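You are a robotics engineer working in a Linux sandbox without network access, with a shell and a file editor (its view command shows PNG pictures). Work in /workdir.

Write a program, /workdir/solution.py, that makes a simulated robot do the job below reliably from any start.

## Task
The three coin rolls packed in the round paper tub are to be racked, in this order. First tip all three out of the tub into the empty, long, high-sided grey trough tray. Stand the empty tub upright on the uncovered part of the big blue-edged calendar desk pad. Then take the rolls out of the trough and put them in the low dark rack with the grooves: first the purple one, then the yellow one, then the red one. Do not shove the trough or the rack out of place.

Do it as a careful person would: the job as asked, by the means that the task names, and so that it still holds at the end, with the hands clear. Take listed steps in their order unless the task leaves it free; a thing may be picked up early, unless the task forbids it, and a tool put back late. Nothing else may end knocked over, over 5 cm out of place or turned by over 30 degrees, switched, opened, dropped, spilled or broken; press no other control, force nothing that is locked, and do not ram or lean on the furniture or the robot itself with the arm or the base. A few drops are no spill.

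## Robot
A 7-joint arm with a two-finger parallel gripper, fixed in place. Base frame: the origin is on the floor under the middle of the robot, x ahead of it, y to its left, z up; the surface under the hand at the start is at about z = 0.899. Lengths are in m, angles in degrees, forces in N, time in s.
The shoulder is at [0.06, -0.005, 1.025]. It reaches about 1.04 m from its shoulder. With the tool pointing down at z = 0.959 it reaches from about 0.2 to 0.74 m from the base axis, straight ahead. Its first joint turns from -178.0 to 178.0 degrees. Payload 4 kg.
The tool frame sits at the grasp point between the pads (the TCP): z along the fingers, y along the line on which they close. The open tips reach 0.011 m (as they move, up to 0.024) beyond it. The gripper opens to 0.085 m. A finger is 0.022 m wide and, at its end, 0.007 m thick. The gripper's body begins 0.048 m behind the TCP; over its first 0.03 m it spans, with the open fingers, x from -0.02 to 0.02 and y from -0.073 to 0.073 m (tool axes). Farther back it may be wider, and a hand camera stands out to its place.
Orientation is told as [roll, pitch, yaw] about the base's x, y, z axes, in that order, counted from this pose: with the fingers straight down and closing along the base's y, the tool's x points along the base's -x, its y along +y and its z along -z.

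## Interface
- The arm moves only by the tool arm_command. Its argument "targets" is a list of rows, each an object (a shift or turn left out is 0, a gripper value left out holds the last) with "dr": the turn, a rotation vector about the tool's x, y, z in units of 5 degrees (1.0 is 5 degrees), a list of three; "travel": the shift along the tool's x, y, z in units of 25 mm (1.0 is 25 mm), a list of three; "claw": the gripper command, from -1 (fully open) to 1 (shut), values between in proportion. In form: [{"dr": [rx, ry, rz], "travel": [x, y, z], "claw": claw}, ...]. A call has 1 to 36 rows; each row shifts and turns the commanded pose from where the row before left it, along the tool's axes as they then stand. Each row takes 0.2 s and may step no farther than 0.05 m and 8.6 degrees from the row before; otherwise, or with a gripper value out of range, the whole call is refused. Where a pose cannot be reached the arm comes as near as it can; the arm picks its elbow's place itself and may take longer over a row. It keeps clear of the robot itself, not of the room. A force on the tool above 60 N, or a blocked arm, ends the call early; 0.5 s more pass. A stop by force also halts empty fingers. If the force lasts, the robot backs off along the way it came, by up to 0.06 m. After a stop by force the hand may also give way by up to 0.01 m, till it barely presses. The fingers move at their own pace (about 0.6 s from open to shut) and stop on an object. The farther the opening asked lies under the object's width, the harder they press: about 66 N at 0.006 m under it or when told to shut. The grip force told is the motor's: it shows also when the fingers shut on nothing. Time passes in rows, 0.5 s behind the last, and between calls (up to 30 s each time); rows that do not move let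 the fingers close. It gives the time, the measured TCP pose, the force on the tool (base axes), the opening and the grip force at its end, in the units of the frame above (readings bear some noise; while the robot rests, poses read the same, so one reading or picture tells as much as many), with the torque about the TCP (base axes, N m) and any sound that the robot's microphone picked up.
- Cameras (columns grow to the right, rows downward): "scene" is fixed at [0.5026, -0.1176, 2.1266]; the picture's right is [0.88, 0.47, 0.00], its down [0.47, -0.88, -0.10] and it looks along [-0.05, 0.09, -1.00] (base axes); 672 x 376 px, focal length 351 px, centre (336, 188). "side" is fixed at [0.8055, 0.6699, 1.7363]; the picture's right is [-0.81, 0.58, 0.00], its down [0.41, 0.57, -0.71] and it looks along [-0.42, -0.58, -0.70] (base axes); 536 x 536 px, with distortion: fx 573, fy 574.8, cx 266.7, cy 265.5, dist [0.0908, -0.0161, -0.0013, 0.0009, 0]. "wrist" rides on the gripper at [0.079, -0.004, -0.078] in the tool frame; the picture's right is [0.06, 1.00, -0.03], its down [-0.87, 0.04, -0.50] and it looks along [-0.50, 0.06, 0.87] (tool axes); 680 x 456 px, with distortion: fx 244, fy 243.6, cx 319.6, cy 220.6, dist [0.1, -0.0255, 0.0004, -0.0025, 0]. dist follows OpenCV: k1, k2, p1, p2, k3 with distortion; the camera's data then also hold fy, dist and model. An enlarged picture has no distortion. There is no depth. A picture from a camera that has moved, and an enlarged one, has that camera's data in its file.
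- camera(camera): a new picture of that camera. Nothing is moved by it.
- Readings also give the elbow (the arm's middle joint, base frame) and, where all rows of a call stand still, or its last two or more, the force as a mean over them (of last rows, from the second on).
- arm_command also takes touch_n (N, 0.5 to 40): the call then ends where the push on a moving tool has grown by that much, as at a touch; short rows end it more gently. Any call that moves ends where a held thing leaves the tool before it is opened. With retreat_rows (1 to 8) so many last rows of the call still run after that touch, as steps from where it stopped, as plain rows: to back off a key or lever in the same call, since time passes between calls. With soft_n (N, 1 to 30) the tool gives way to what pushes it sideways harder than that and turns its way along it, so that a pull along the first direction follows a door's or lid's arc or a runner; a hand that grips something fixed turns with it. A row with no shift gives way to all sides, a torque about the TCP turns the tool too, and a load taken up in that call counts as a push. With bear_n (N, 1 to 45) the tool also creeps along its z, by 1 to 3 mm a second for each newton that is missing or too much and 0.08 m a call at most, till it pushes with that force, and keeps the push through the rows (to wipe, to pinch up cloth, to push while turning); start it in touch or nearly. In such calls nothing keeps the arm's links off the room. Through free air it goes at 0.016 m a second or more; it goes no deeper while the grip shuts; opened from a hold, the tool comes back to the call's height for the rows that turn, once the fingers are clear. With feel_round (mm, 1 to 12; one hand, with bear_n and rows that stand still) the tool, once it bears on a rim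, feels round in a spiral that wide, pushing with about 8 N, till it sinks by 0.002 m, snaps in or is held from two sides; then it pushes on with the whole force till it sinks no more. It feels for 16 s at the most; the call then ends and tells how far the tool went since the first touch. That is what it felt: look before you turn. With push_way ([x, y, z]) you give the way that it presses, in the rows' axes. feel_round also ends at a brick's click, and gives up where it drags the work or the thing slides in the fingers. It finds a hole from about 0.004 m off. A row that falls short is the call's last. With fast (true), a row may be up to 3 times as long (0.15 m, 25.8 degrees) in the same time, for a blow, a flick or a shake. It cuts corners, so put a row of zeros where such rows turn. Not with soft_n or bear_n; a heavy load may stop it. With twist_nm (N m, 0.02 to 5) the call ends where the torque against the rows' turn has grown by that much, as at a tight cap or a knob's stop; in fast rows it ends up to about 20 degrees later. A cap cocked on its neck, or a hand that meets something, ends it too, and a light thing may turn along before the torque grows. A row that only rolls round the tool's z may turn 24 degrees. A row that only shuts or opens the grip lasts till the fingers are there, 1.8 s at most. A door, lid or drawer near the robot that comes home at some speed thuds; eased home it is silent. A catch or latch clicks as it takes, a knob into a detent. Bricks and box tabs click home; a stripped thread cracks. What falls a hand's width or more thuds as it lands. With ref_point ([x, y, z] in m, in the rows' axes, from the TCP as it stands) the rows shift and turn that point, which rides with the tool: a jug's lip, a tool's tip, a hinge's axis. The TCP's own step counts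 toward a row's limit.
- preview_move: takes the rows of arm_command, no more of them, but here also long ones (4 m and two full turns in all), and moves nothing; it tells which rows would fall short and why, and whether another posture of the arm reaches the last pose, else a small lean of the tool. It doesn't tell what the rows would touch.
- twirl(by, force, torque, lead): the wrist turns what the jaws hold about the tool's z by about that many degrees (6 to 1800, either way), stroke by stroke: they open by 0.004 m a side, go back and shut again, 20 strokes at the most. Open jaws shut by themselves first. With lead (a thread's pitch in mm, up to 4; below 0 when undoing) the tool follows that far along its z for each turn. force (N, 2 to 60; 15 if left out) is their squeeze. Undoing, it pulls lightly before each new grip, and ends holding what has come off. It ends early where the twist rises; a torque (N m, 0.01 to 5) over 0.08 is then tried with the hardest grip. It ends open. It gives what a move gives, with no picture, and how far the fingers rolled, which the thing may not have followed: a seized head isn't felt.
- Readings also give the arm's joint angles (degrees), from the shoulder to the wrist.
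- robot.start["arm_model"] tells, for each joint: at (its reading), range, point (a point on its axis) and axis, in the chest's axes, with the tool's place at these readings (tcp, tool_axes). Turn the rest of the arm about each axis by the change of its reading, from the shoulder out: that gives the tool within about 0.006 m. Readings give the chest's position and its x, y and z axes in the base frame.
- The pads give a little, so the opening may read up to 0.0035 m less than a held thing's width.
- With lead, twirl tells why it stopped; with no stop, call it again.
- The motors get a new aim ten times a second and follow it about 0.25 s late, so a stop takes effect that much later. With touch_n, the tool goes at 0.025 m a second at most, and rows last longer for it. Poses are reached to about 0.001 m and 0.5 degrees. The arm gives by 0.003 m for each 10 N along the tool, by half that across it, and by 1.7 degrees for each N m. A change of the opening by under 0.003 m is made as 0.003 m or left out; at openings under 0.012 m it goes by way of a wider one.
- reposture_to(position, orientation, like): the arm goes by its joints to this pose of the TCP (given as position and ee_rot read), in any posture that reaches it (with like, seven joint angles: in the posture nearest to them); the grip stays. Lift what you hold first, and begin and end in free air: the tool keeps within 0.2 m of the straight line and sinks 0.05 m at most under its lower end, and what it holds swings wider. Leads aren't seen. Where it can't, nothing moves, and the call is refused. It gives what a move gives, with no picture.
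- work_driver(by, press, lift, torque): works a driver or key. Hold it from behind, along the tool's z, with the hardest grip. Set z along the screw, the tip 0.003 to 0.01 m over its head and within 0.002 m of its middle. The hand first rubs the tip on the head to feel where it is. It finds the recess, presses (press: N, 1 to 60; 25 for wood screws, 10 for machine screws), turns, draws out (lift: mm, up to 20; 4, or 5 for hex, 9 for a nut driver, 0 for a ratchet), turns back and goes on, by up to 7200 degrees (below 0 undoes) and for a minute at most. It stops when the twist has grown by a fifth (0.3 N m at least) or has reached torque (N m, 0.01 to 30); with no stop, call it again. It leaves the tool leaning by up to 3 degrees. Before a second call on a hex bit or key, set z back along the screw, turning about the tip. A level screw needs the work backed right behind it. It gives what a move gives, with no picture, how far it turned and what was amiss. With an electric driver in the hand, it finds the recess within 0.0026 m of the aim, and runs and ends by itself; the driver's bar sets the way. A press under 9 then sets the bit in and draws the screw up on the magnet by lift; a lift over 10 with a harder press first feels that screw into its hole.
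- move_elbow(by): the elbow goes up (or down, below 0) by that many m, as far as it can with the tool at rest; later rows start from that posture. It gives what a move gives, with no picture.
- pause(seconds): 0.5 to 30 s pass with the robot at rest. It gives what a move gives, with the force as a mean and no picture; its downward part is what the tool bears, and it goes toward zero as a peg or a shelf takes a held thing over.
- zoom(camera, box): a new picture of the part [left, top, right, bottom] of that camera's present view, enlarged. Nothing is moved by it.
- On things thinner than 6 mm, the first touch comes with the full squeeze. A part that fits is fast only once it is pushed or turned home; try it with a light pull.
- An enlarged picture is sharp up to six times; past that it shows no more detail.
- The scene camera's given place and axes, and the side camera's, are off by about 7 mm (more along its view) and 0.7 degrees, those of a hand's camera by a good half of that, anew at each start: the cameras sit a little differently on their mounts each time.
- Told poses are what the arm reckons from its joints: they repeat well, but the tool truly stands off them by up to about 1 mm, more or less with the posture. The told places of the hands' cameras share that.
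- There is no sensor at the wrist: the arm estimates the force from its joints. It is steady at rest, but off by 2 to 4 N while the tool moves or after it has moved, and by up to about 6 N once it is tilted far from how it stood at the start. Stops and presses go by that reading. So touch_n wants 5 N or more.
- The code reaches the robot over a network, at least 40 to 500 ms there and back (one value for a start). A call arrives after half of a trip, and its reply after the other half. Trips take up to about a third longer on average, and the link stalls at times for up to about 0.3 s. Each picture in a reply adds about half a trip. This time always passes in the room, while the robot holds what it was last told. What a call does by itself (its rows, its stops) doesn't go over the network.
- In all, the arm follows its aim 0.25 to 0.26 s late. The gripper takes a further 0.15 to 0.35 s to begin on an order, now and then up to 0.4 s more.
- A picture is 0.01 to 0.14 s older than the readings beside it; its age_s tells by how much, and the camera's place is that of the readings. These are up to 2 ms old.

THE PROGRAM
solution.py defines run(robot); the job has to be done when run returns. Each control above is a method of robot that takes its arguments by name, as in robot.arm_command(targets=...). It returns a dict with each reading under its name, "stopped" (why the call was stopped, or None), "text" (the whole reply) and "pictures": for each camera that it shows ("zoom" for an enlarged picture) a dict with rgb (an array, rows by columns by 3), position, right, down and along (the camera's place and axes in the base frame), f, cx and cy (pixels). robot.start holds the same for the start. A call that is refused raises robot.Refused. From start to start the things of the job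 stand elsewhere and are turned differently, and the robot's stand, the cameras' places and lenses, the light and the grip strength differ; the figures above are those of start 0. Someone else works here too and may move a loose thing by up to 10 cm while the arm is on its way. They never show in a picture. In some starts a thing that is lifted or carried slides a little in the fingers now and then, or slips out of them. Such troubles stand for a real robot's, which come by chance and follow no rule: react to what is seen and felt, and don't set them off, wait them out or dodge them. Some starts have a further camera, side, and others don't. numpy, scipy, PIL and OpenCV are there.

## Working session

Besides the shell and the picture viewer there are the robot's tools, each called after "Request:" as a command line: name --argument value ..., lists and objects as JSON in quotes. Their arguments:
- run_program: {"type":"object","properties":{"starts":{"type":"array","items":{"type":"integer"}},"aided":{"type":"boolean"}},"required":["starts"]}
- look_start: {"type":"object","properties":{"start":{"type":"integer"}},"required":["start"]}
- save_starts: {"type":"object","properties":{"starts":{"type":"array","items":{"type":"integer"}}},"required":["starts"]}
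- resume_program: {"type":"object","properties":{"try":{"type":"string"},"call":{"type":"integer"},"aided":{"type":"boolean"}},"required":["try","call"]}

Start 0 reads:
clock: 0.0
position: [0.3349, -0.1701, 1.1992]
ee_rot: [0.2, 0.0, 0.0]
wrist_force: [0.0, 0.0, 0.0]
moment: [0.0, 0.0, 0.0]
grip_width: 0.085
grasp_force: 0.1
joint angles: [-2.9, 1.5, 30.7, 77.0, -0.9, 101.7, -146.6]
elbow: [0.0739, -0.007, 1.445]
chest position: [-0.0, -0.0001, 1.0249]
chest axes: [[1.0, 0.0, 0.0], [0.0, 1.0, 0.0], [0.0, 0.0, 1.0]]
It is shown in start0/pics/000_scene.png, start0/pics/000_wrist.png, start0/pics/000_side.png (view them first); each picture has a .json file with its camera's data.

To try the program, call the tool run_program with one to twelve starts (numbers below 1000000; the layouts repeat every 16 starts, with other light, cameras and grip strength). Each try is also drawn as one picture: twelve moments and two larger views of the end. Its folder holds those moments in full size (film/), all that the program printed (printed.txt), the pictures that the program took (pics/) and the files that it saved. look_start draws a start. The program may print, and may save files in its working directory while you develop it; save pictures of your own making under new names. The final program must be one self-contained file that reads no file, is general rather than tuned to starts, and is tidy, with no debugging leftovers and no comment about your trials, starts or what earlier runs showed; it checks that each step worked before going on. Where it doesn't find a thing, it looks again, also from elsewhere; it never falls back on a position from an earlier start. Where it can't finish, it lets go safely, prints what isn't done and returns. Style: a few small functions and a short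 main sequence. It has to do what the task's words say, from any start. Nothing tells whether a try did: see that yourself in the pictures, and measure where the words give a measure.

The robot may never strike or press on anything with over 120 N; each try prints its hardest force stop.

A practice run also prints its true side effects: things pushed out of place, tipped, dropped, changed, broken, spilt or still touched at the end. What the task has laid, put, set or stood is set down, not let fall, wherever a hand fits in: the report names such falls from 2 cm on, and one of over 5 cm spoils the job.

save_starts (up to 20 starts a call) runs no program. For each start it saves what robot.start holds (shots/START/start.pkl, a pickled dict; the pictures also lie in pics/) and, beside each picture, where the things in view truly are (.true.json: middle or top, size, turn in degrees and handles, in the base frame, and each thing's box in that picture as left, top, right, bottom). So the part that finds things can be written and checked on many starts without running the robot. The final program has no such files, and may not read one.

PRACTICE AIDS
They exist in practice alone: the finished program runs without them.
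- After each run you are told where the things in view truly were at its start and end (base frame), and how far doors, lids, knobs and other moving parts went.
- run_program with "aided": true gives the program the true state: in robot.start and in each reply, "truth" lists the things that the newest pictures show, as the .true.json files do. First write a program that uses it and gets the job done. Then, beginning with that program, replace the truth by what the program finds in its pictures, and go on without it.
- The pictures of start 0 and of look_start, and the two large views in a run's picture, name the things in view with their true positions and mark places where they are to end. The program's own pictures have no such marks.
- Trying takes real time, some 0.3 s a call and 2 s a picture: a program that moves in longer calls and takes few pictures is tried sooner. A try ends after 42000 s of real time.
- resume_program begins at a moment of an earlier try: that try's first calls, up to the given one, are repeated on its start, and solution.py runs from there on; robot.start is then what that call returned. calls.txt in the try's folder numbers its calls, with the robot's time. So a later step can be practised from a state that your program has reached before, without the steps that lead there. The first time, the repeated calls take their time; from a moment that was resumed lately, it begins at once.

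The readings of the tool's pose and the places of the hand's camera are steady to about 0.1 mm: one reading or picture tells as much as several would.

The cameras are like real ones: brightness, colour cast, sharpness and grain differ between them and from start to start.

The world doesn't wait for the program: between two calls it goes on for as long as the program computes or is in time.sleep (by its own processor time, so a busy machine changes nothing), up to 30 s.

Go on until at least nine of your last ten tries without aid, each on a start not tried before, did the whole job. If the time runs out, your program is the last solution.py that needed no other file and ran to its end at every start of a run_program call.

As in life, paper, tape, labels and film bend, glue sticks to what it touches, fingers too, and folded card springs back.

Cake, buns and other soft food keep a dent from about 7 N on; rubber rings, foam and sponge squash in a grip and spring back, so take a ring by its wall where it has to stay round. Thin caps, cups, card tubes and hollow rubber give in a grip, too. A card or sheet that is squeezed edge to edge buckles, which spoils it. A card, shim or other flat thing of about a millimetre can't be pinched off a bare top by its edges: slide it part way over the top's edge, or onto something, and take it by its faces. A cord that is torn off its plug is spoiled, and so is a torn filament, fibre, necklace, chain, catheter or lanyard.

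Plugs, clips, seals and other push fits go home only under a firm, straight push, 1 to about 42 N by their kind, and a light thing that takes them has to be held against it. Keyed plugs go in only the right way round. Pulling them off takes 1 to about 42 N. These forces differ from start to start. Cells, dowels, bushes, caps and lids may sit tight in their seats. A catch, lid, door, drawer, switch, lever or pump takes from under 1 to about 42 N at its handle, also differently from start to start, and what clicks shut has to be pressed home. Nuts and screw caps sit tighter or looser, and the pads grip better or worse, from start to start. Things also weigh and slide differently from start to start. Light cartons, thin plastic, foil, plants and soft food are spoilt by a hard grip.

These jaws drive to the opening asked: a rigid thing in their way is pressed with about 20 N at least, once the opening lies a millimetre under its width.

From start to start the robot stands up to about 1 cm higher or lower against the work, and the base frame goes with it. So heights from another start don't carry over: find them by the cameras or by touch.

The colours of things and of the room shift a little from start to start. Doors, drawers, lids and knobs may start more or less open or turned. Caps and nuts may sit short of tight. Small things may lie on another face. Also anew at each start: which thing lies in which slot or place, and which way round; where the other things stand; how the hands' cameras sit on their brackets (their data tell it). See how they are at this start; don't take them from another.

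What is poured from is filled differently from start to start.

```bash
cd /workdir; ls -laR . | head -50; cat start0/pics/*.json; nproc; free -g; python3 -V; pip list 2>/dev/null
```

```text
.:
total 16
drwxr-xr-x  4 agent agent 4096 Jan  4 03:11 .
drwxr-xr-x 22 root  root  4096 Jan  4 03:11 ..
drwxr-xr-x  2 agent agent 4096 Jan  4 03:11 pics
drwxr-xr-x  3 agent agent 4096 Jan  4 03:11 start0

./pics:
total 8
drwxr-xr-x 2 agent agent 4096 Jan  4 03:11 .
drwxr-xr-x 4 agent agent 4096 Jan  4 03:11 ..

./start0:
total 12
drwxr-xr-x 3 agent agent 4096 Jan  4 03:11 .
drwxr-xr-x 4 agent agent 4096 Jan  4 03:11 ..
drwxr-xr-x 2 agent agent 4096 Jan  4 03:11 pics

./start0/pics:
total 1320
drwxr-xr-x 2 agent agent   4096 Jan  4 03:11 .
drwxr-xr-x 3 agent agent   4096 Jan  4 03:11 ..
-rw-r--r-- 1 agent agent    198 Jan  1  1970 000_scene.json
-rw-r--r-- 1 agent agent 440258 Jan  1  1970 000_scene.png
-rw-r--r-- 1 agent agent    275 Jan  1  1970 000_side.json
-rw-r--r-- 1 agent agent 401579 Jan  1  1970 000_side.png
-rw-r--r-- 1 agent agent    273 Jan  1  1970 000_wrist.json
-rw-r--r-- 1 agent agent 479295 Jan  1  1970 000_wrist.png
{"position": [0.5026, -0.1176, 2.1266], "right": [0.8833, 0.4689, 0.0], "down": [0.4667, -0.8791, -0.0966], "along": [-0.0453, 0.0853, -0.9953], "f": 351.2, "cx": 336.0, "cy": 188.0, "age_s": 0.116}{"position": [0.8055, 0.6699, 1.7363], "right": [-0.8119, 0.5837, 0.0], "down": [0.4092, 0.5691, -0.7132], "along": [-0.4163, -0.5791, -0.701], "f": 573.0, "cx": 266.7, "cy": 265.5, "fy": 574.8, "dist": [0.0908, -0.0161, -0.0013, 0.0009, 0], "model": "radial", "age_s": 0.09}{"position": [0.2567, -0.1746, 1.2786], "right": [-0.0607, 0.9975, 0.035], "down": [0.8669, 0.0353, 0.4972], "along": [0.4947, 0.0606, -0.867], "f": 244.0, "cx": 319.6, "cy": 220.6, "fy":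 243.6, "dist": [0.1, -0.0255, 0.0004, -0.0025, 0], "model": "radial", "age_s": 0.042}2
               total        used        free      shared  buff/cache   available
Mem:               3           0           3           0           0           3
Swap:              0           0           0
Python 3.13.15
```

View /workdir/start0/pics/000_scene.png

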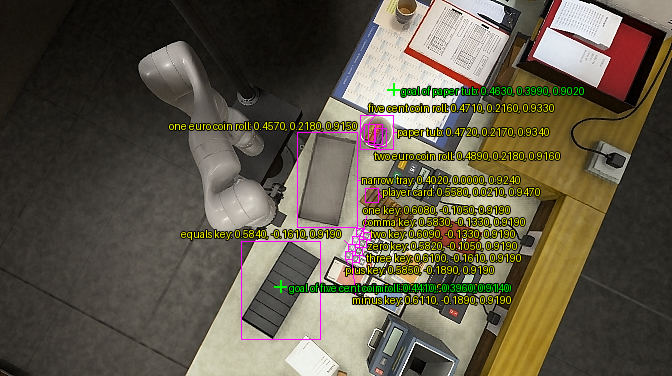

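View /workdir/start0/pics/000_wrist.png

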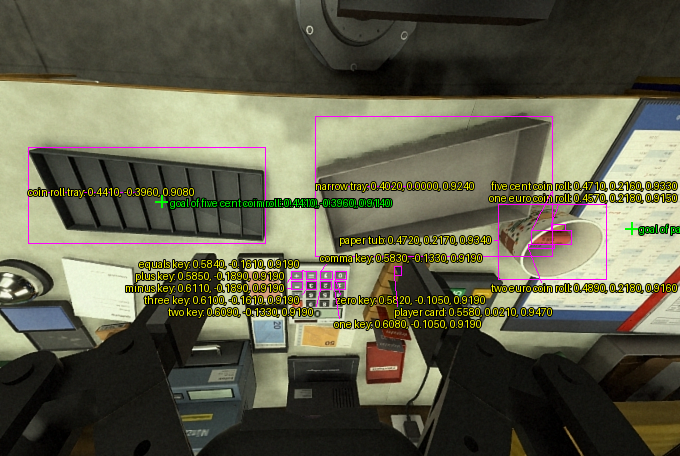

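View /workdir/start0/pics/000_side.png

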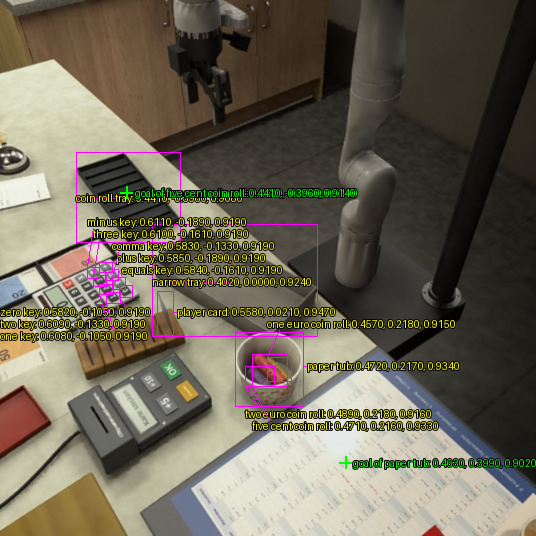

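Request:
save_starts --starts '[0,1,2,3,4,5,6,7,8,9,10,11,12,13,14,15]'

```text
shots/0: start.pkl, pics/000_scene.true.json, pics/000_wrist.true.json, pics/000_side.true.json
shots/1: start.pkl, pics/000_scene.true.json, pics/000_wrist.true.json, pics/000_side.true.json
shots/2: start.pkl, pics/000_scene.true.json, pics/000_wrist.true.json, pics/000_side.true.json
shots/3: start.pkl, pics/000_scene.true.json, pics/000_wrist.true.json, pics/000_side.true.json
shots/4: start.pkl, pics/000_scene.true.json, pics/000_wrist.true.json, pics/000_side.true.json
shots/5: start.pkl, pics/000_scene.true.json, pics/000_wrist.true.json, pics/000_side.true.json
shots/6: start.pkl, pics/000_scene.true.json, pics/000_wrist.true.json, pics/000_side.true.json
shots/7: start.pkl, pics/000_scene.true.json, pics/000_wrist.true.json, pics/000_side.true.json
shots/8: start.pkl, pics/000_scene.true.json, pics/000_wrist.true.json, pics/000_side.true.json
shots/9: start.pkl, pics/000_scene.true.json, pics/000_wrist.true.json, pics/000_side.true.json
shots/10: start.pkl, pics/000_scene.true.json, pics/000_wrist.true.json, pics/000_side.true.json
shots/11: start.pkl, pics/000_scene.true.json, pics/000_wrist.true.json, pics/000_side.true.json
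shots/12: start.pkl, pics/000_scene.true.json, pics/000_wrist.true.json, pics/000_side.true.json
shots/13: start.pkl, pics/000_scene.true.json, pics/000_wrist.true.json, pics/000_side.true.json
shots/14: start.pkl, pics/000_scene.true.json, pics/000_wrist.true.json, pics/000_side.true.json
shots/15: start.pkl, pics/000_scene.true.json, pics/000_wrist.true.json, pics/000_side.true.json
```

```bash
cd /workdir; ls -R shots | head -40; python3 -c "
import numpy, scipy, cv2, PIL
print(numpy.__version__, scipy.__version__, cv2.__version__, PIL.__version__)
try:
    import matplotlib; print(matplotlib.__version__)
except Exception as e: print(e)
"
```

```text
shots:
0
1
10
11
12
13
14
15
2
3
4
5
6
7
8
9

shots/0:
pics
start.pkl

shots/0/pics:
000_scene.json
000_scene.png
000_scene.true.json
000_side.json
000_side.png
000_side.true.json
000_wrist.json
000_wrist.png
000_wrist.true.json

shots/1:
pics
start.pkl

shots/1/pics:
000_scene.json
000_scene.png
2.3.5 1.16.1 4.12.0 12.3.0
No module named 'matplotlib'
```

```bash
cd /workdir; cat shots/0/pics/000_scene.true.json; echo; python3 -c "
import pickle
d=pickle.load(open('shots/0/start.pkl','rb'))
for k,v in d.items():
    if k=='pictures':
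        for c,p in v.items(): print(c,{a:(b if a!='rgb' else b.shape) for a,b in p.items()})
    else: print(k,':',v)
"
```

```text
{"time_s": 0.0, "things": [{"name": "paper tub", "centre": [0.472, 0.217, 0.934], "size": [0.106, 0.103, 0.069], "yaw": -91.0, "tilt": 0, "foot_top_z": [0.899, 0.968], "box": [360, 115, 393, 149]}, {"name": "narrow tray", "centre": [0.402, 0.0, 0.924], "size": [0.142, 0.3, 0.049], "yaw": 16.0, "tilt": 0, "foot_top_z": [0.899, 0.948], "box": [297, 132, 357, 227]}, {"name": "desk pad", "top": [0.463, 0.399, 0.902], "size": [0.2, 0.32], "yaw": -88.0}, {"name": "two euro coin roll", "centre": [0.489, 0.218, 0.916], "size": [0.057, 0.026, 0.026], "yaw": 95.0, "tilt": 1, "foot_top_z": [0.903, 0.929], "box": [374, 128, 386, 146]}, {"name": "coin roll tray", "centre": [0.441, -0.396, 0.908], "size": [0.3, 0.125, 0.018], "yaw": 87.0, "tilt": 0, "foot_top_z": [0.899, 0.917], "box": [241, 241, 320, 339]}, {"name": "one euro coin roll", "centre": [0.457, 0.218, 0.915], "size": [0.06, 0.023, 0.023], "yaw": -88.0, "tilt": 0, "foot_top_z": [0.903, 0.926], "box": [364, 124, 375, 141]}, {"name": "five cent coin roll", "centre": [0.471, 0.216, 0.933], "size": [0.069, 0.022, 0.022], "yaw": -86.0, "tilt": 11, "foot_top_z": [0.92, 0.946], "box": [368, 124, 382, 144]}, {"name": "equals key", "centre": [0.584, -0.161, 0.919], "handles": [[0.584, -0.161, 0.921]], "moves": "slides", "axis": [0.0, 0.0, -1.0], "now": -0.0, "shut_open": [0.0, 0.002], "box": [348, 244, 355, 251]}, {"name": "plus key", "centre": [0.585, -0.189, 0.919], "handles": [[0.585, -0.189, 0.921]], "moves": "slides", "axis": [0.0, 0.0, -1.0], "now": -0.0, "shut_open": [0.0, 0.002], "box": [345, 251, 352, 259]}, {"name": "comma key", "centre": [0.583, -0.133, 0.919], "handles": [[0.583, -0.133, 0.921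]], "moves": "slides", "axis": [0.0, 0.0, -1.0], "now": -0.0, "shut_open": [0.0, 0.002], "box": [352, 236, 359, 244]}, {"name": "zero key", "centre": [0.582, -0.105, 0.919], "handles": [[0.582, -0.105, 0.921]], "moves": "slides", "axis": [0.0, 0.0, -1.0], "now": -0.0, "shut_open": [0.0, 0.002], "box": [356, 228, 363, 236]}, {"name": "player card", "centre": [0.558, 0.021, 0.947], "size": [0.054, 0.001, 0.086], "yaw": -99.0, "tilt": 2, "foot_top_z": [0.904, 0.99], "box": [365, 188, 378, 202]}, {"name": "three key", "centre": [0.61, -0.161, 0.919], "handles": [[0.61, -0.161, 0.921]], "moves": "slides", "axis": [0.0, 0.0, -1.0], "now": -0.0, "shut_open": [0.0, 0.002], "box": [355, 247, 362, 255]}, {"name": "minus key", "centre": [0.611, -0.189, 0.919], "handles": [[0.611, -0.189, 0.921]], "moves": "slides", "axis": [0.0, 0.0, -1.0], "now": -0.0, "shut_open": [0.0, 0.002], "box": [352, 255, 359, 262]}, {"name": "two key", "centre": [0.609, -0.133, 0.919], "handles": [[0.609, -0.133, 0.921]], "moves": "slides", "axis": [0.0, 0.0, -1.0], "now": -0.0, "shut_open": [0.0, 0.002], "box": [359, 239, 366, 247]}, {"name": "one key", "centre": [0.608, -0.105, 0.919], "handles": [[0.608, -0.105, 0.921]], "moves": "slides", "axis": [0.0, 0.0, -1.0], "now": -0.0, "shut_open": [0.0, 0.002], "box": [363, 232, 370, 239]}]}
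stopped : None
text : clock: 0.0
position: [0.3349, -0.1701, 1.1992]
ee_rot: [0.2, 0.0, 0.0]
wrist_force: [0.0, 0.0, 0.0]
moment: [0.0, 0.0, 0.0]
grip_width: 0.085
grasp_force: 0.1
joint angles: [-2.9, 1.5, 30.7, 77.0, -0.9, 101.7, -146.6]
elbow: [0.0739, -0.007, 1.445]
chest position: [-0.0, -0.0001, 1.0249]
chest axes: [[1.0, 0.0, 0.0], [0.0, 1.0, 0.0], [0.0, 0.0, 1.0]]
clock : 0.0
position : [0.3349, -0.1701, 1.1992]
ee_rot : [0.2, 0.0, 0.0]
wrist_force : [0.0, 0.0, 0.0]
moment : [0.0, 0.0, 0.0]
grip_width : 0.085
grasp_force : 0.1
joint angles : [-2.9, 1.5, 30.7, 77.0, -0.9, 101.7, -146.6]
elbow : [0.0739, -0.007, 1.445]
chest position : [-0.0, -0.0001, 1.0249]
chest axes : [[1.0, 0.0, 0.0], [0.0, 1.0, 0.0], [0.0, 0.0, 1.0]]
scene {'position': array([ 0.5026, -0.1176,  2.1266]), 'right': array([0.8833, 0.4689, 0.    ]), 'down': array([ 0.4667, -0.8791, -0.0966]), 'along': array([-0.0453,  0.0853, -0.9953]), 'f': 351.2, 'cx': 336.0, 'cy': 188.0, 'age_s': 0.116, 'rgb': (376, 672, 3)}
wrist {'position': array([ 0.2567, -0.1746,  1.2786]), 'right': array([-0.0607,  0.9975,  0.035 ]), 'down': array([0.8669, 0.0353, 0.4972]), 'along': array([ 0.4947,  0.0606, -0.867 ]), 'f': 244.0, 'cx': 319.6, 'cy': 220.6, 'fy': 243.6, 'dist': array([ 0.1   , -0.0255,  0.0004, -0.0025,  0.    ]), 'model': 'radial', 'age_s': 0.042, 'rgb': (456, 680, 3)}
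side {'position': array([0.8055, 0.6699, 1.7363]), 'right': array([-0.8119,  0.5837,  0.    ]), 'down': array([ 0.4092,  0.5691, -0.7132]), 'along': array([-0.4163, -0.5791, -0.701 ]), 'f': 573.0, 'cx': 266.7, 'cy': 265.5, 'fy': 574.8, 'dist': array([ 0.0908, -0.0161, -0.0013,  0.0009,  0.    ]), 'model': 'radial', 'age_s': 0.09, 'rgb': (536, 536, 3)}
arm_model : {'at': [-2.93, 1.53, 30.66, 77.03, -0.94, 101.74, -146.63], 'range': [[-175.0, 175.0], [-126.0, 126.0], [-175.0, 175.0], [2.0, 145.0], [-175.0, 175.0], [-117.0, 117.0], [-175.0, 175.0]], 'point': [[0.06, 0.0, -0.1284], [0.0597, -0.0054, 0.0], [0.065, -0.012, 0.2103], [0.0742, -0.007, 0.4205], [0.2481, -0.1141, 0.4625], [0.3348, -0.1711, 0.4839], [0.3349, -0.1705, 0.3165]], 'axis': [[0.0, 0.0, 1.0], [0.0512, 0.9987, 0.0], [-0.0267, 0.0014, -0.9996], [0.5531, 0.833, -0.0136], [-0.8174, 0.5394, -0.202], [0.5504, 0.8349, 0.0025], [-0.0001, -0.0029, 1.0]], 'slides': [False, False, False, False, False, False, False], 'tcp': [0.3349, -0.1701, 0.1744], 'tool_axes': [[-1.0, 0.0004, -0.0001], [0.0004, 1.0, 0.0029], [0.0001, 0.0029, -1.0]]}
```

```bash
cd /workdir; python3 -c "
import pickle,json
for s in range(16):
    d=pickle.load(open(f'shots/{s}/start.pkl','rb'))
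    print('== ',s,d['position'],d['ee_rot'],d['joint angles'],list(d['pictures']), d['chest position'])
    print('  scene',d['pictures']['scene']['position'],d['pictures']['scene']['f'],d['pictures']['scene']['right'],d['pictures']['scene']['rgb'].shape)
    th={}
    for c in d['pictures']:
        for t in json.load(open(f'shots/{s}/pics/000_{c}.true.json'))['things']: th[t['name']]=t
    for n,t in th.items():
        if 'key' in n: continue
        t=dict(t); t.pop('box',None); t.pop('name')
        print('   ',n,t)
"
python3 -c "
from PIL import Image
for c in ['scene','wrist']:
  for k in range(4):
    ims=[Image.open(f'/workdir/shots/{s}/pics/000_{c}.png') for s in range(4*k,4*k+4)]
    w,h=ims[0].size
    M=Image.new('RGB',(2*w,2*h))
    for i,im in enumerate(ims): M.paste(im,((i%2)*w,(i//2)*h))
    M.save(f'/tmp/m_{c}{k}.png')
"
```

```text
==  0 [0.3349, -0.1701, 1.1992] [0.2, 0.0, 0.0] [-2.9, 1.5, 30.7, 77.0, -0.9, 101.7, -146.6] ['scene', 'wrist', 'side'] [-0.0, -0.0001, 1.0249]
  scene [ 0.5026 -0.1176  2.1266] 351.2 [0.8833 0.4689 0.    ] (376, 672, 3)
    paper tub {'centre': [0.472, 0.217, 0.934], 'size': [0.106, 0.103, 0.069], 'yaw': -91.0, 'tilt': 0, 'foot_top_z': [0.899, 0.968]}
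    narrow tray {'centre': [0.402, 0.0, 0.924], 'size': [0.142, 0.3, 0.049], 'yaw': 16.0, 'tilt': 0, 'foot_top_z': [0.899, 0.948]}
    desk pad {'top': [0.463, 0.399, 0.902], 'size': [0.2, 0.32], 'yaw': -88.0}
    two euro coin roll {'centre': [0.489, 0.218, 0.916], 'size': [0.057, 0.026, 0.026], 'yaw': 95.0, 'tilt': 1, 'foot_top_z': [0.903, 0.929]}
    coin roll tray {'centre': [0.441, -0.396, 0.908], 'size': [0.3, 0.125, 0.018], 'yaw': 87.0, 'tilt': 0, 'foot_top_z': [0.899, 0.917]}
    one euro coin roll {'centre': [0.457, 0.218, 0.915], 'size': [0.06, 0.023, 0.023], 'yaw': -88.0, 'tilt': 0, 'foot_top_z': [0.903, 0.926]}
    five cent coin roll {'centre': [0.471, 0.216, 0.933], 'size': [0.069, 0.022, 0.022], 'yaw': -86.0, 'tilt': 11, 'foot_top_z': [0.92, 0.946]}
    player card {'centre': [0.558, 0.021, 0.947], 'size': [0.054, 0.001, 0.086], 'yaw': -99.0, 'tilt': 2, 'foot_top_z': [0.904, 0.99]}
==  1 [0.2982, 0.2298, 1.2442] [0.0, 0.0, 0.0] [43.9, 4.9, 0.1, 64.7, 0.0, 110.4, 136.2] ['scene', 'wrist', 'side'] [-0.0002, 0.0002, 1.0249]
  scene [0.491  0.1029 2.1723] 365.0 [-0.877   0.4804  0.    ] (376, 672, 3)
    paper tub {'centre': [0.531, 0.15, 0.933], 'size': [0.106, 0.103, 0.069], 'yaw': -77.0, 'tilt': 0, 'foot_top_z': [0.898, 0.967]}
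    narrow tray {'centre': [0.468, -0.068, 0.922], 'size': [0.142, 0.3, 0.049], 'yaw': -7.0, 'tilt': 0, 'foot_top_z': [0.898, 0.947]}
    desk pad {'top': [0.536, 0.336, 0.901], 'size': [0.2, 0.32], 'yaw': -94.0}
    two euro coin roll {'centre': [0.545, 0.153, 0.915], 'size': [0.057, 0.026, 0.026], 'yaw': 103.0, 'tilt': 1, 'foot_top_z': [0.902, 0.928]}
    coin roll tray {'centre': [0.393, -0.59, 0.907], 'size': [0.3, 0.125, 0.018], 'yaw': 98.0, 'tilt': 0, 'foot_top_z': [0.898, 0.916]}
    one euro coin roll {'centre': [0.518, 0.147, 0.914], 'size': [0.06, 0.023, 0.023], 'yaw': 103.0, 'tilt': 2, 'foot_top_z': [0.902, 0.926]}
    five cent coin roll {'centre': [0.53, 0.15, 0.933], 'size': [0.069, 0.022, 0.022], 'yaw': -77.0, 'tilt': 2, 'foot_top_z': [0.922, 0.944]}
==  2 [0.4204, 0.1864, 1.1899] [0.0, 0.0, 0.0] [11.0, 15.1, -23.9, 63.8, 6.2, 102.3, 147.2] ['scene', 'wrist', 'side'] [0.0, -0.0001, 1.0248]
  scene [0.556  0.0667 2.1717] 392.1 [-0.8337  0.5523  0.    ] (376, 672, 3)
    paper tub {'centre': [0.537, 0.134, 0.925], 'size': [0.106, 0.103, 0.069], 'yaw': -85.0, 'tilt': 0, 'foot_top_z': [0.89, 0.959]}
    narrow tray {'centre': [0.483, -0.114, 0.914], 'size': [0.142, 0.3, 0.049], 'yaw': 5.0, 'tilt': 0, 'foot_top_z': [0.89, 0.939]}
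    desk pad {'top': [0.545, 0.324, 0.893], 'size': [0.2, 0.32], 'yaw': -89.0}
    two euro coin roll {'centre': [0.551, 0.135, 0.907], 'size': [0.057, 0.026, 0.026], 'yaw': 95.0, 'tilt': 1, 'foot_top_z': [0.894, 0.92]}
    coin roll tray {'centre': [0.496, -0.624, 0.899], 'size': [0.3, 0.125, 0.018], 'yaw': 108.0, 'tilt': 0, 'foot_top_z': [0.89, 0.908]}
    one euro coin roll {'centre': [0.524, 0.132, 0.906], 'size': [0.06, 0.023, 0.023], 'yaw': 95.0, 'tilt': 1, 'foot_top_z': [0.894, 0.917]}
    five cent coin roll {'centre': [0.535, 0.133, 0.925], 'size': [0.069, 0.022, 0.022], 'yaw': -85.0, 'tilt': 1, 'foot_top_z': [0.914, 0.936]}
    player card {'centre': [0.666, -0.087, 0.938], 'size': [0.054, 0.001, 0.086], 'yaw': -79.0, 'tilt': 2, 'foot_top_z': [0.895, 0.981]}
==  3 [0.3549, -0.1254, 1.2029] [0.0, 0.0, 0.0] [5.5, 1.1, 29.9, 76.7, -0.6, 102.3, -155.7] ['scene', 'wrist', 'side'] [0.0001, 0.0, 1.0248]
  scene [0.4888 0.2092 2.1349] 360.4 [-0.9495  0.3138  0.    ] (376, 672, 3)
    paper tub {'centre': [0.535, 0.14, 0.938], 'size': [0.106, 0.103, 0.069], 'yaw': -99.0, 'tilt': 0, 'foot_top_z': [0.903, 0.972]}
    narrow tray {'centre': [0.482, -0.081, 0.927], 'size': [0.142, 0.3, 0.049], 'yaw': -6.0, 'tilt': 0, 'foot_top_z': [0.903, 0.952]}
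    desk pad {'top': [0.56, 0.327, 0.906], 'size': [0.2, 0.32], 'yaw': -95.0}
    two euro coin roll {'centre': [0.553, 0.137, 0.92], 'size': [0.057, 0.026, 0.026], 'yaw': 86.0, 'tilt': 0, 'foot_top_z': [0.907, 0.933]}
    coin roll tray {'centre': [0.416, -0.57, 0.912], 'size': [0.3, 0.125, 0.018], 'yaw': 71.0, 'tilt': 0, 'foot_top_z': [0.903, 0.921]}
    one euro coin roll {'centre': [0.521, 0.142, 0.919], 'size': [0.06, 0.023, 0.023], 'yaw': 81.0, 'tilt': 1, 'foot_top_z': [0.907, 0.93]}
    five cent coin roll {'centre': [0.535, 0.14, 0.936], 'size': [0.069, 0.022, 0.022], 'yaw': -95.0, 'tilt': 3, 'foot_top_z': [0.924, 0.949]}
    player card {'centre': [0.662, -0.079, 0.951], 'size': [0.054, 0.001, 0.086], 'yaw': -95.0, 'tilt': 2, 'foot_top_z': [0.908, 0.994]}
==  4 [0.3557, 0.1213, 1.2077] [0.0, 0.0, -0.2] [14.9, 2.1, -7.5, 74.7, 0.2, 103.2, 157.5] ['scene', 'wrist', 'side'] [0.0001, 0.0, 1.0248]
  scene [ 0.668  -0.1975  2.1599] 516.5 [0.2621 0.965  0.    ] (376, 672, 3)
    paper tub {'centre': [0.503, 0.128, 0.943], 'size': [0.106, 0.103, 0.069], 'yaw': -79.0, 'tilt': 0, 'foot_top_z': [0.908, 0.977]}
    narrow tray {'centre': [0.47, -0.11, 0.932], 'size': [0.142, 0.3, 0.049], 'yaw': -2.0, 'tilt': 0, 'foot_top_z': [0.908, 0.957]}
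    desk pad {'top': [0.502, 0.314, 0.911], 'size': [0.2, 0.32], 'yaw': -90.0}
    two euro coin roll {'centre': [0.516, 0.13, 0.925], 'size': [0.057, 0.026, 0.026], 'yaw': 101.0, 'tilt': 1, 'foot_top_z': [0.912, 0.938]}
    coin roll tray {'centre': [0.421, -0.557, 0.917], 'size': [0.3, 0.125, 0.018], 'yaw': -78.0, 'tilt': 0, 'foot_top_z': [0.908, 0.926]}
    one euro coin roll {'centre': [0.49, 0.125, 0.924], 'size': [0.06, 0.023, 0.023], 'yaw': 101.0, 'tilt': 0, 'foot_top_z': [0.912, 0.935]}
    five cent coin roll {'centre': [0.502, 0.127, 0.943], 'size': [0.069, 0.022, 0.022], 'yaw': 100.0, 'tilt': 1, 'foot_top_z': [0.932, 0.955]}
    player card {'centre': [0.644, -0.078, 0.956], 'size': [0.054, 0.001, 0.086], 'yaw': -91.0, 'tilt': 2, 'foot_top_z': [0.913, 0.999]}
==  5 [0.3767, -0.0021, 1.2223] [0.0, -0.1, 0.0] [108.7, -22.0, 74.3, 73.7, 22.8, 110.9, 152.9] ['scene', 'wrist', 'side'] [-0.0001, -0.0002, 1.0249]
  scene [0.4668 0.0567 2.1192] 363.0 [-0.8453  0.5343  0.    ] (376, 672, 3)
    paper tub {'centre': [0.499, 0.175, 0.93], 'size': [0.106, 0.103, 0.069], 'yaw': -83.0, 'tilt': 0, 'foot_top_z': [0.895, 0.965]}
    narrow tray {'centre': [0.398, -0.088, 0.92], 'size': [0.142, 0.3, 0.049], 'yaw': -177.0, 'tilt': 0, 'foot_top_z': [0.895, 0.944]}
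    desk pad {'top': [0.501, 0.358, 0.898], 'size': [0.2, 0.32], 'yaw': -93.0}
    two euro coin roll {'centre': [0.514, 0.173, 0.912], 'size': [0.057, 0.026, 0.026], 'yaw': 95.0, 'tilt': 0, 'foot_top_z': [0.899, 0.925]}
    coin roll tray {'centre': [0.405, -0.419, 0.904], 'size': [0.3, 0.125, 0.018], 'yaw': -102.0, 'tilt': 0, 'foot_top_z': [0.895, 0.913]}
    one euro coin roll {'centre': [0.486, 0.173, 0.911], 'size': [0.06, 0.023, 0.023], 'yaw': 97.0, 'tilt': 0, 'foot_top_z': [0.899, 0.923]}
    five cent coin roll {'centre': [0.494, 0.177, 0.932], 'size': [0.069, 0.022, 0.022], 'yaw': 89.0, 'tilt': 5, 'foot_top_z': [0.918, 0.945]}
    player card {'centre': [0.666, -0.053, 0.943], 'size': [0.054, 0.001, 0.086], 'yaw': -93.0, 'tilt': 2, 'foot_top_z': [0.9, 0.986]}
==  6 [0.3231, -0.1927, 1.2006] [0.0, 0.0, 0.1] [-0.9, 1.9, 37.8, 76.5, -1.2, 101.9, -141.5] ['scene', 'wrist', 'side'] [-0.0002, 0.0002, 1.0247]
  scene [0.4454 0.121  2.1413] 351.3 [-0.8654  0.5012  0.    ] (376, 672, 3)
    paper tub {'centre': [0.524, 0.119, 0.935], 'size': [0.106, 0.103, 0.069], 'yaw': -86.0, 'tilt': 0, 'foot_top_z': [0.9, 0.97]}
    narrow tray {'centre': [0.345, -0.193, 0.925], 'size': [0.142, 0.3, 0.049], 'yaw': -16.0, 'tilt': 0, 'foot_top_z': [0.9, 0.949]}
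    desk pad {'top': [0.54, 0.303, 0.903], 'size': [0.2, 0.32], 'yaw': -97.0}
    two euro coin roll {'centre': [0.538, 0.12, 0.917], 'size': [0.057, 0.026, 0.026], 'yaw': 94.0, 'tilt': 1, 'foot_top_z': [0.904, 0.93]}
    coin roll tray {'centre': [0.381, -0.562, 0.909], 'size': [0.3, 0.125, 0.018], 'yaw': 98.0, 'tilt': 0, 'foot_top_z': [0.9, 0.918]}
    one euro coin roll {'centre': [0.511, 0.118, 0.916], 'size': [0.06, 0.023, 0.023], 'yaw': 94.0, 'tilt': 1, 'foot_top_z': [0.904, 0.928]}
    five cent coin roll {'centre': [0.522, 0.119, 0.935], 'size': [0.069, 0.022, 0.022], 'yaw': -86.0, 'tilt': 1, 'foot_top_z': [0.924, 0.946]}
    player card {'centre': [0.605, -0.11, 0.948], 'size': [0.054, 0.001, 0.086], 'yaw': -97.0, 'tilt': 2, 'foot_top_z': [0.905, 0.991]}
==  7 [0.3893, 0.2026, 1.2332] [0.0, 0.0, -0.1] [21.9, 13.2, -14.1, 57.2, 3.4, 110.0, 145.4] ['scene', 'wrist', 'side'] [0.0001, 0.0, 1.0248]
  scene [ 0.7604 -0.1601  2.1422] 516.5 [0.1085 0.9941 0.    ] (376, 672, 3)
    paper tub {'centre': [0.477, 0.179, 0.929], 'size': [0.106, 0.103, 0.069], 'yaw': -84.0, 'tilt': 0, 'foot_top_z': [0.895, 0.964]}
    narrow tray {'centre': [0.393, -0.056, 0.919], 'size': [0.142, 0.3, 0.049], 'yaw': 8.0, 'tilt': 0, 'foot_top_z': [0.895, 0.944]}
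    desk pad {'top': [0.452, 0.367, 0.898], 'size': [0.2, 0.32], 'yaw': -83.0}
    two euro coin roll {'centre': [0.491, 0.181, 0.912], 'size': [0.057, 0.026, 0.026], 'yaw': 95.0, 'tilt': 3, 'foot_top_z': [0.898, 0.925]}
    coin roll tray {'centre': [0.511, -0.576, 0.904], 'size': [0.3, 0.125, 0.018], 'yaw': -85.0, 'tilt': 0, 'foot_top_z': [0.895, 0.913]}
    one euro coin roll {'centre': [0.461, 0.177, 0.91], 'size': [0.06, 0.023, 0.023], 'yaw': 95.0, 'tilt': 0, 'foot_top_z': [0.898, 0.922]}
    five cent coin roll {'centre': [0.475, 0.179, 0.929], 'size': [0.069, 0.022, 0.022], 'yaw': -85.0, 'tilt': 17, 'foot_top_z': [0.915, 0.942]}
    player card {'centre': [0.64, -0.011, 0.942], 'size': [0.054, 0.001, 0.086], 'yaw': -77.0, 'tilt': 2, 'foot_top_z': [0.9, 0.985]}
    card terminal {'centre': [0.68, 0.132, 0.923], 'size': [0.12, 0.19, 0.056], 'yaw': -83.0, 'tilt': 0, 'foot_top_z': [0.895, 0.951]}
==  8 [0.3732, -0.0485, 1.2075] [0.0, -0.1, 0.0] [10.7, 0.9, 20.5, 76.0, -0.4, 103.1, -170.4] ['scene', 'wrist', 'side'] [0.0, -0.0001, 1.0248]
  scene [0.7162 0.1127 2.0678] 516.5 [-0.4511  0.8925  0.    ] (376, 672, 3)
    paper tub {'centre': [0.501, 0.171, 0.942], 'size': [0.106, 0.103, 0.069], 'yaw': -106.0, 'tilt': 0, 'foot_top_z': [0.907, 0.976]}
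    narrow tray {'centre': [0.415, -0.054, 0.932], 'size': [0.142, 0.3, 0.049], 'yaw': -168.0, 'tilt': 0, 'foot_top_z': [0.907, 0.956]}
    desk pad {'top': [0.49, 0.355, 0.91], 'size': [0.2, 0.32], 'yaw': -89.0}
    two euro coin roll {'centre': [0.514, 0.168, 0.924], 'size': [0.057, 0.026, 0.026], 'yaw': 74.0, 'tilt': 0, 'foot_top_z': [0.911, 0.937]}
    coin roll tray {'centre': [0.385, -0.404, 0.916], 'size': [0.3, 0.125, 0.018], 'yaw': -68.0, 'tilt': 0, 'foot_top_z': [0.907, 0.925]}
    one euro coin roll {'centre': [0.488, 0.175, 0.923], 'size': [0.06, 0.023, 0.023], 'yaw': 74.0, 'tilt': 1, 'foot_top_z': [0.911, 0.935]}
    five cent coin roll {'centre': [0.499, 0.172, 0.942], 'size': [0.069, 0.022, 0.022], 'yaw': -106.0, 'tilt': 2, 'foot_top_z': [0.931, 0.953]}
    player card {'centre': [0.643, -0.047, 0.955], 'size': [0.054, 0.001, 0.086], 'yaw': -78.0, 'tilt': 2, 'foot_top_z': [0.912, 0.998]}
    card rack {'centre': [0.641, -0.047, 0.92], 'size': [0.074, 0.18, 0.026], 'yaw': -78.0, 'tilt': 0, 'foot_top_z': [0.907, 0.933]}
==  9 [0.3414, -0.1574, 1.1926] [0.0, 0.0, 0.0] [-0.4, 1.2, 30.2, 78.6, -0.6, 100.4, -149.5] ['scene', 'wrist', 'side'] [0.0001, -0.0001, 1.0249]
  scene [0.7658 0.1637 2.0445] 477.5 [-0.5247  0.8513  0.    ] (376, 672, 3)
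    paper tub {'centre': [0.492, 0.175, 0.927], 'size': [0.106, 0.103, 0.069], 'yaw': -78.0, 'tilt': 0, 'foot_top_z': [0.892, 0.962]}
    narrow tray {'centre': [0.493, -0.052, 0.917], 'size': [0.142, 0.3, 0.049], 'yaw': 12.0, 'tilt': 0, 'foot_top_z': [0.892, 0.941]}
    desk pad {'top': [0.478, 0.354, 0.895], 'size': [0.2, 0.32], 'yaw': -83.0}
    two euro coin roll {'centre': [0.506, 0.178, 0.909], 'size': [0.057, 0.026, 0.026], 'yaw': 102.0, 'tilt': 0, 'foot_top_z': [0.896, 0.922]}
    coin roll tray {'centre': [0.502, -0.404, 0.901], 'size': [0.3, 0.125, 0.018], 'yaw': 88.0, 'tilt': 0, 'foot_top_z': [0.892, 0.91]}
    one euro coin roll {'centre': [0.48, 0.172, 0.908], 'size': [0.06, 0.023, 0.023], 'yaw': 102.0, 'tilt': 0, 'foot_top_z': [0.896, 0.92]}
    five cent coin roll {'centre': [0.491, 0.175, 0.927], 'size': [0.069, 0.022, 0.022], 'yaw': -78.0, 'tilt': 2, 'foot_top_z': [0.916, 0.939]}
    player card {'centre': [0.641, -0.031, 0.94], 'size': [0.054, 0.001, 0.086], 'yaw': -83.0, 'tilt': 2, 'foot_top_z': [0.897, 0.983]}
==  10 [0.3484, 0.3005, 1.2094] [0.1, -0.1, 0.1] [45.4, 15.8, -0.9, 57.7, 0.2, 106.3, 133.9] ['scene', 'wrist', 'side'] [-0.0001, 0.0001, 1.0249]
  scene [ 0.6603 -0.3306  2.0424] 343.5 [0.7985 0.602  0.    ] (376, 672, 3)
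    paper tub {'centre': [0.452, 0.166, 0.943], 'size': [0.106, 0.103, 0.069], 'yaw': -73.0, 'tilt': 0, 'foot_top_z': [0.908, 0.978]}
    narrow tray {'centre': [0.393, -0.018, 0.933], 'size': [0.142, 0.3, 0.049], 'yaw': 100.0, 'tilt': 0, 'foot_top_z': [0.909, 0.958]}
    desk pad {'centre': [0.47, 0.522, 0.91], 'size': [0.6, 0.483, 0.003], 'yaw': -85.0, 'tilt': 0, 'foot_top_z': [0.909, 0.912]}
    two euro coin roll {'centre': [0.465, 0.17, 0.925], 'size': [0.057, 0.026, 0.026], 'yaw': 107.0, 'tilt': 1, 'foot_top_z': [0.912, 0.938]}
    coin roll tray {'centre': [0.486, -0.384, 0.918], 'size': [0.3, 0.125, 0.018], 'yaw': -81.0, 'tilt': 0, 'foot_top_z': [0.909, 0.927]}
    one euro coin roll {'centre': [0.439, 0.162, 0.924], 'size': [0.06, 0.023, 0.023], 'yaw': 107.0, 'tilt': 1, 'foot_top_z': [0.912, 0.936]}
    five cent coin roll {'centre': [0.45, 0.165, 0.943], 'size': [0.069, 0.022, 0.022], 'yaw': -73.0, 'tilt': 1, 'foot_top_z': [0.933, 0.954]}
    mug {'centre': [0.318, 0.598, 0.953], 'size': [0.098, 0.07, 0.083], 'yaw': 134.0, 'tilt': 0, 'foot_top_z': [0.912, 0.995], 'handles': [[0.288, 0.628, 0.967]]}
    tally sheet {'centre': [0.286, 0.601, 0.912], 'corners': [[0.347, 0.533, 0.912], [0.33, 0.681, 0.912], [0.226, 0.669, 0.912], [0.242, 0.522, 0.912]], 'top_z': 0.913, 'own_corners': [[0.226, 0.669, 0.912], [0.242, 0.522, 0.912], [0.347, 0.533, 0.912], [0.33, 0.681, 0.912]], 'lies_open': 1.0}
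==  11 [0.3452, 0.3039, 1.2082] [0.1, 0.0, -0.1] [47.1, 15.8, 0.7, 58.0, -0.2, 106.2, 133.5] ['scene', 'wrist', 'side'] [0.0, 0.0001, 1.0247]
  scene [0.4002 0.014  2.1211] 360.9 [-0.9625 -0.2713  0.    ] (376, 672, 3)
    paper tub {'centre': [0.509, 0.095, 0.942], 'size': [0.106, 0.103, 0.069], 'yaw': -101.0, 'tilt': 0, 'foot_top_z': [0.908, 0.977]}
    narrow tray {'centre': [0.469, -0.127, 0.932], 'size': [0.142, 0.3, 0.049], 'yaw': -10.0, 'tilt': 0, 'foot_top_z': [0.908, 0.957]}
    desk pad {'centre': [0.581, 0.457, 0.909], 'size': [0.6, 0.483, 0.003], 'yaw': -95.0, 'tilt': 0, 'foot_top_z': [0.908, 0.911]}
    two euro coin roll {'centre': [0.523, 0.093, 0.925], 'size': [0.057, 0.026, 0.026], 'yaw': 79.0, 'tilt': 0, 'foot_top_z': [0.912, 0.938]}
    coin roll tray {'centre': [0.368, -0.459, 0.917], 'size': [0.3, 0.125, 0.018], 'yaw': -51.0, 'tilt': 0, 'foot_top_z': [0.908, 0.926]}
    one euro coin roll {'centre': [0.496, 0.098, 0.923], 'size': [0.06, 0.023, 0.023], 'yaw': 79.0, 'tilt': 1, 'foot_top_z': [0.912, 0.935]}
    five cent coin roll {'centre': [0.508, 0.096, 0.943], 'size': [0.069, 0.022, 0.022], 'yaw': -101.0, 'tilt': 1, 'foot_top_z': [0.932, 0.954]}
    mug {'centre': [0.445, 0.558, 0.953], 'size': [0.098, 0.07, 0.083], 'yaw': 124.0, 'tilt': 0, 'foot_top_z': [0.911, 0.994], 'handles': [[0.421, 0.593, 0.966]]}
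    tally sheet {'centre': [0.415, 0.567, 0.911], 'corners': [[0.462, 0.49, 0.911], [0.472, 0.637, 0.911], [0.367, 0.644, 0.911], [0.357, 0.497, 0.911]], 'top_z': 0.912, 'own_corners': [[0.367, 0.644, 0.911], [0.357, 0.497, 0.911], [0.462, 0.49, 0.911], [0.472, 0.637, 0.911]], 'lies_open': 1.0}
==  12 [0.3235, -0.1924, 1.2003] [0.0, 0.0, 0.1] [-1.0, 1.9, 37.5, 76.6, -1.2, 101.8, -141.7] ['scene', 'wrist', 'side'] [-0.0, 0.0, 1.0249]
  scene [0.3914 0.2595 2.1321] 314.8 [-0.9895 -0.1445  0.    ] (376, 672, 3)
    paper tub {'centre': [0.495, 0.183, 0.935], 'size': [0.106, 0.103, 0.069], 'yaw': -68.0, 'tilt': 0, 'foot_top_z': [0.9, 0.969]}
    narrow tray {'centre': [0.42, -0.083, 0.925], 'size': [0.142, 0.3, 0.049], 'yaw': 91.0, 'tilt': 0, 'foot_top_z': [0.9, 0.949]}
    desk pad {'top': [0.482, 0.368, 0.903], 'size': [0.2, 0.32], 'yaw': -86.0}
    two euro coin roll {'centre': [0.508, 0.189, 0.917], 'size': [0.057, 0.026, 0.026], 'yaw': 112.0, 'tilt': 0, 'foot_top_z': [0.904, 0.93]}
    coin roll tray {'centre': [0.503, -0.555, 0.909], 'size': [0.3, 0.125, 0.018], 'yaw': -75.0, 'tilt': 0, 'foot_top_z': [0.9, 0.918]}
    one euro coin roll {'centre': [0.479, 0.176, 0.916], 'size': [0.06, 0.023, 0.023], 'yaw': 108.0, 'tilt': 0, 'foot_top_z': [0.904, 0.927]}
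    five cent coin roll {'centre': [0.492, 0.173, 0.937], 'size': [0.069, 0.022, 0.022], 'yaw': 128.0, 'tilt': 6, 'foot_top_z': [0.924, 0.95]}
    player card {'centre': [0.621, -0.009, 0.948], 'size': [0.054, 0.001, 0.086], 'yaw': -91.0, 'tilt': 2, 'foot_top_z': [0.905, 0.991]}
==  13 [0.3411, -0.1584, 1.1965] [0.2, 0.0, 0.0] [1.0, 1.3, 32.1, 77.7, -0.8, 101.3, -149.1] ['scene', 'wrist', 'side'] [0.0001, 0.0001, 1.0248]
  scene [ 0.4644 -0.1533  2.1423] 328.7 [0.9892 0.1463 0.    ] (376, 672, 3)
    paper tub {'centre': [0.447, 0.193, 0.931], 'size': [0.106, 0.103, 0.069], 'yaw': -99.0, 'tilt': 0, 'foot_top_z': [0.896, 0.966]}
    narrow tray {'centre': [0.439, -0.039, 0.921], 'size': [0.142, 0.3, 0.049], 'yaw': 1.0, 'tilt': 0, 'foot_top_z': [0.896, 0.945]}
    desk pad {'top': [0.442, 0.385, 0.899], 'size': [0.2, 0.32], 'yaw': -87.0}
    two euro coin roll {'centre': [0.462, 0.191, 0.913], 'size': [0.057, 0.026, 0.026], 'yaw': 81.0, 'tilt': 1, 'foot_top_z': [0.9, 0.926]}
    coin roll tray {'centre': [0.443, -0.43, 0.905], 'size': [0.3, 0.125, 0.018], 'yaw': 80.0, 'tilt': 0, 'foot_top_z': [0.896, 0.914]}
    one euro coin roll {'centre': [0.43, 0.195, 0.912], 'size': [0.06, 0.023, 0.023], 'yaw': 77.0, 'tilt': 0, 'foot_top_z': [0.9, 0.924]}
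    five cent coin roll {'centre': [0.444, 0.194, 0.93], 'size': [0.069, 0.022, 0.022], 'yaw': -101.0, 'tilt': 12, 'foot_top_z': [0.916, 0.943]}
    player card {'centre': [0.581, -0.009, 0.944], 'size': [0.054, 0.001, 0.086], 'yaw': -87.0, 'tilt': 2, 'foot_top_z': [0.901, 0.987]}
==  14 [0.3179, 0.2011, 1.1995] [0.0, 0.0, -0.1] [37.4, 2.6, -0.3, 75.7, 0.0, 101.7, 142.2] ['scene', 'wrist', 'side'] [0.0, 0.0001, 1.0249]
  scene [0.6635 0.0058 2.0395] 460.7 [-0.2845  0.9587  0.    ] (376, 672, 3)
    paper tub {'centre': [0.499, 0.083, 0.934], 'size': [0.106, 0.103, 0.069], 'yaw': -85.0, 'tilt': 0, 'foot_top_z': [0.899, 0.969]}
    narrow tray {'centre': [0.394, -0.066, 0.924], 'size': [0.142, 0.3, 0.049], 'yaw': 65.0, 'tilt': 0, 'foot_top_z': [0.899, 0.948]}
    desk pad {'top': [0.506, 0.265, 0.902], 'size': [0.2, 0.32], 'yaw': -96.0}
    two euro coin roll {'centre': [0.513, 0.084, 0.916], 'size': [0.057, 0.026, 0.026], 'yaw': 95.0, 'tilt': 1, 'foot_top_z': [0.903, 0.929]}
    coin roll tray {'centre': [0.321, -0.401, 0.908], 'size': [0.3, 0.125, 0.018], 'yaw': 91.0, 'tilt': 0, 'foot_top_z': [0.899, 0.917]}
    one euro coin roll {'centre': [0.485, 0.081, 0.915], 'size': [0.06, 0.023, 0.023], 'yaw': 95.0, 'tilt': 1, 'foot_top_z': [0.903, 0.927]}
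    five cent coin roll {'centre': [0.497, 0.082, 0.934], 'size': [0.069, 0.022, 0.022], 'yaw': -85.0, 'tilt': 1, 'foot_top_z': [0.923, 0.945]}
    mug {'centre': [0.43, 0.538, 0.944], 'size': [0.098, 0.07, 0.083], 'yaw': 123.0, 'tilt': 0, 'foot_top_z': [0.903, 0.986], 'handles': [[0.407, 0.574, 0.958]]}
==  15 [0.3521, -0.134, 1.1903] [-0.1, 0.0, 0.1] [-2.3, 1.0, 23.3, 79.1, -0.3, 99.9, -154.3] ['scene', 'wrist', 'side'] [0.0, 0.0001, 1.0245]
  scene [ 0.5524 -0.221   2.1222] 362.5 [0.8348 0.5505 0.    ] (376, 672, 3)
    paper tub {'centre': [0.546, 0.17, 0.925], 'size': [0.106, 0.103, 0.069], 'yaw': -103.0, 'tilt': 0, 'foot_top_z': [0.891, 0.96]}
    narrow tray {'centre': [0.486, -0.051, 0.915], 'size': [0.142, 0.3, 0.049], 'yaw': 3.0, 'tilt': 0, 'foot_top_z': [0.891, 0.94]}
    desk pad {'top': [0.55, 0.35, 0.894], 'size': [0.2, 0.32], 'yaw': -94.0}
    two euro coin roll {'centre': [0.557, 0.168, 0.907], 'size': [0.057, 0.026, 0.026], 'yaw': 82.0, 'tilt': 1, 'foot_top_z': [0.894, 0.921]}
    coin roll tray {'centre': [0.416, -0.442, 0.9], 'size': [0.3, 0.125, 0.018], 'yaw': 109.0, 'tilt': 0, 'foot_top_z': [0.891, 0.909]}
    one euro coin roll {'centre': [0.53, 0.172, 0.906], 'size': [0.06, 0.023, 0.023], 'yaw': 83.0, 'tilt': 0, 'foot_top_z': [0.894, 0.918]}
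    five cent coin roll {'centre': [0.541, 0.172, 0.925], 'size': [0.069, 0.022, 0.022], 'yaw': -97.0, 'tilt': 30, 'foot_top_z': [0.911, 0.94]}
    player card {'centre': [0.648, -0.043, 0.938], 'size': [0.054, 0.001, 0.086], 'yaw': -101.0, 'tilt': 2, 'foot_top_z': [0.896, 0.981]}
```

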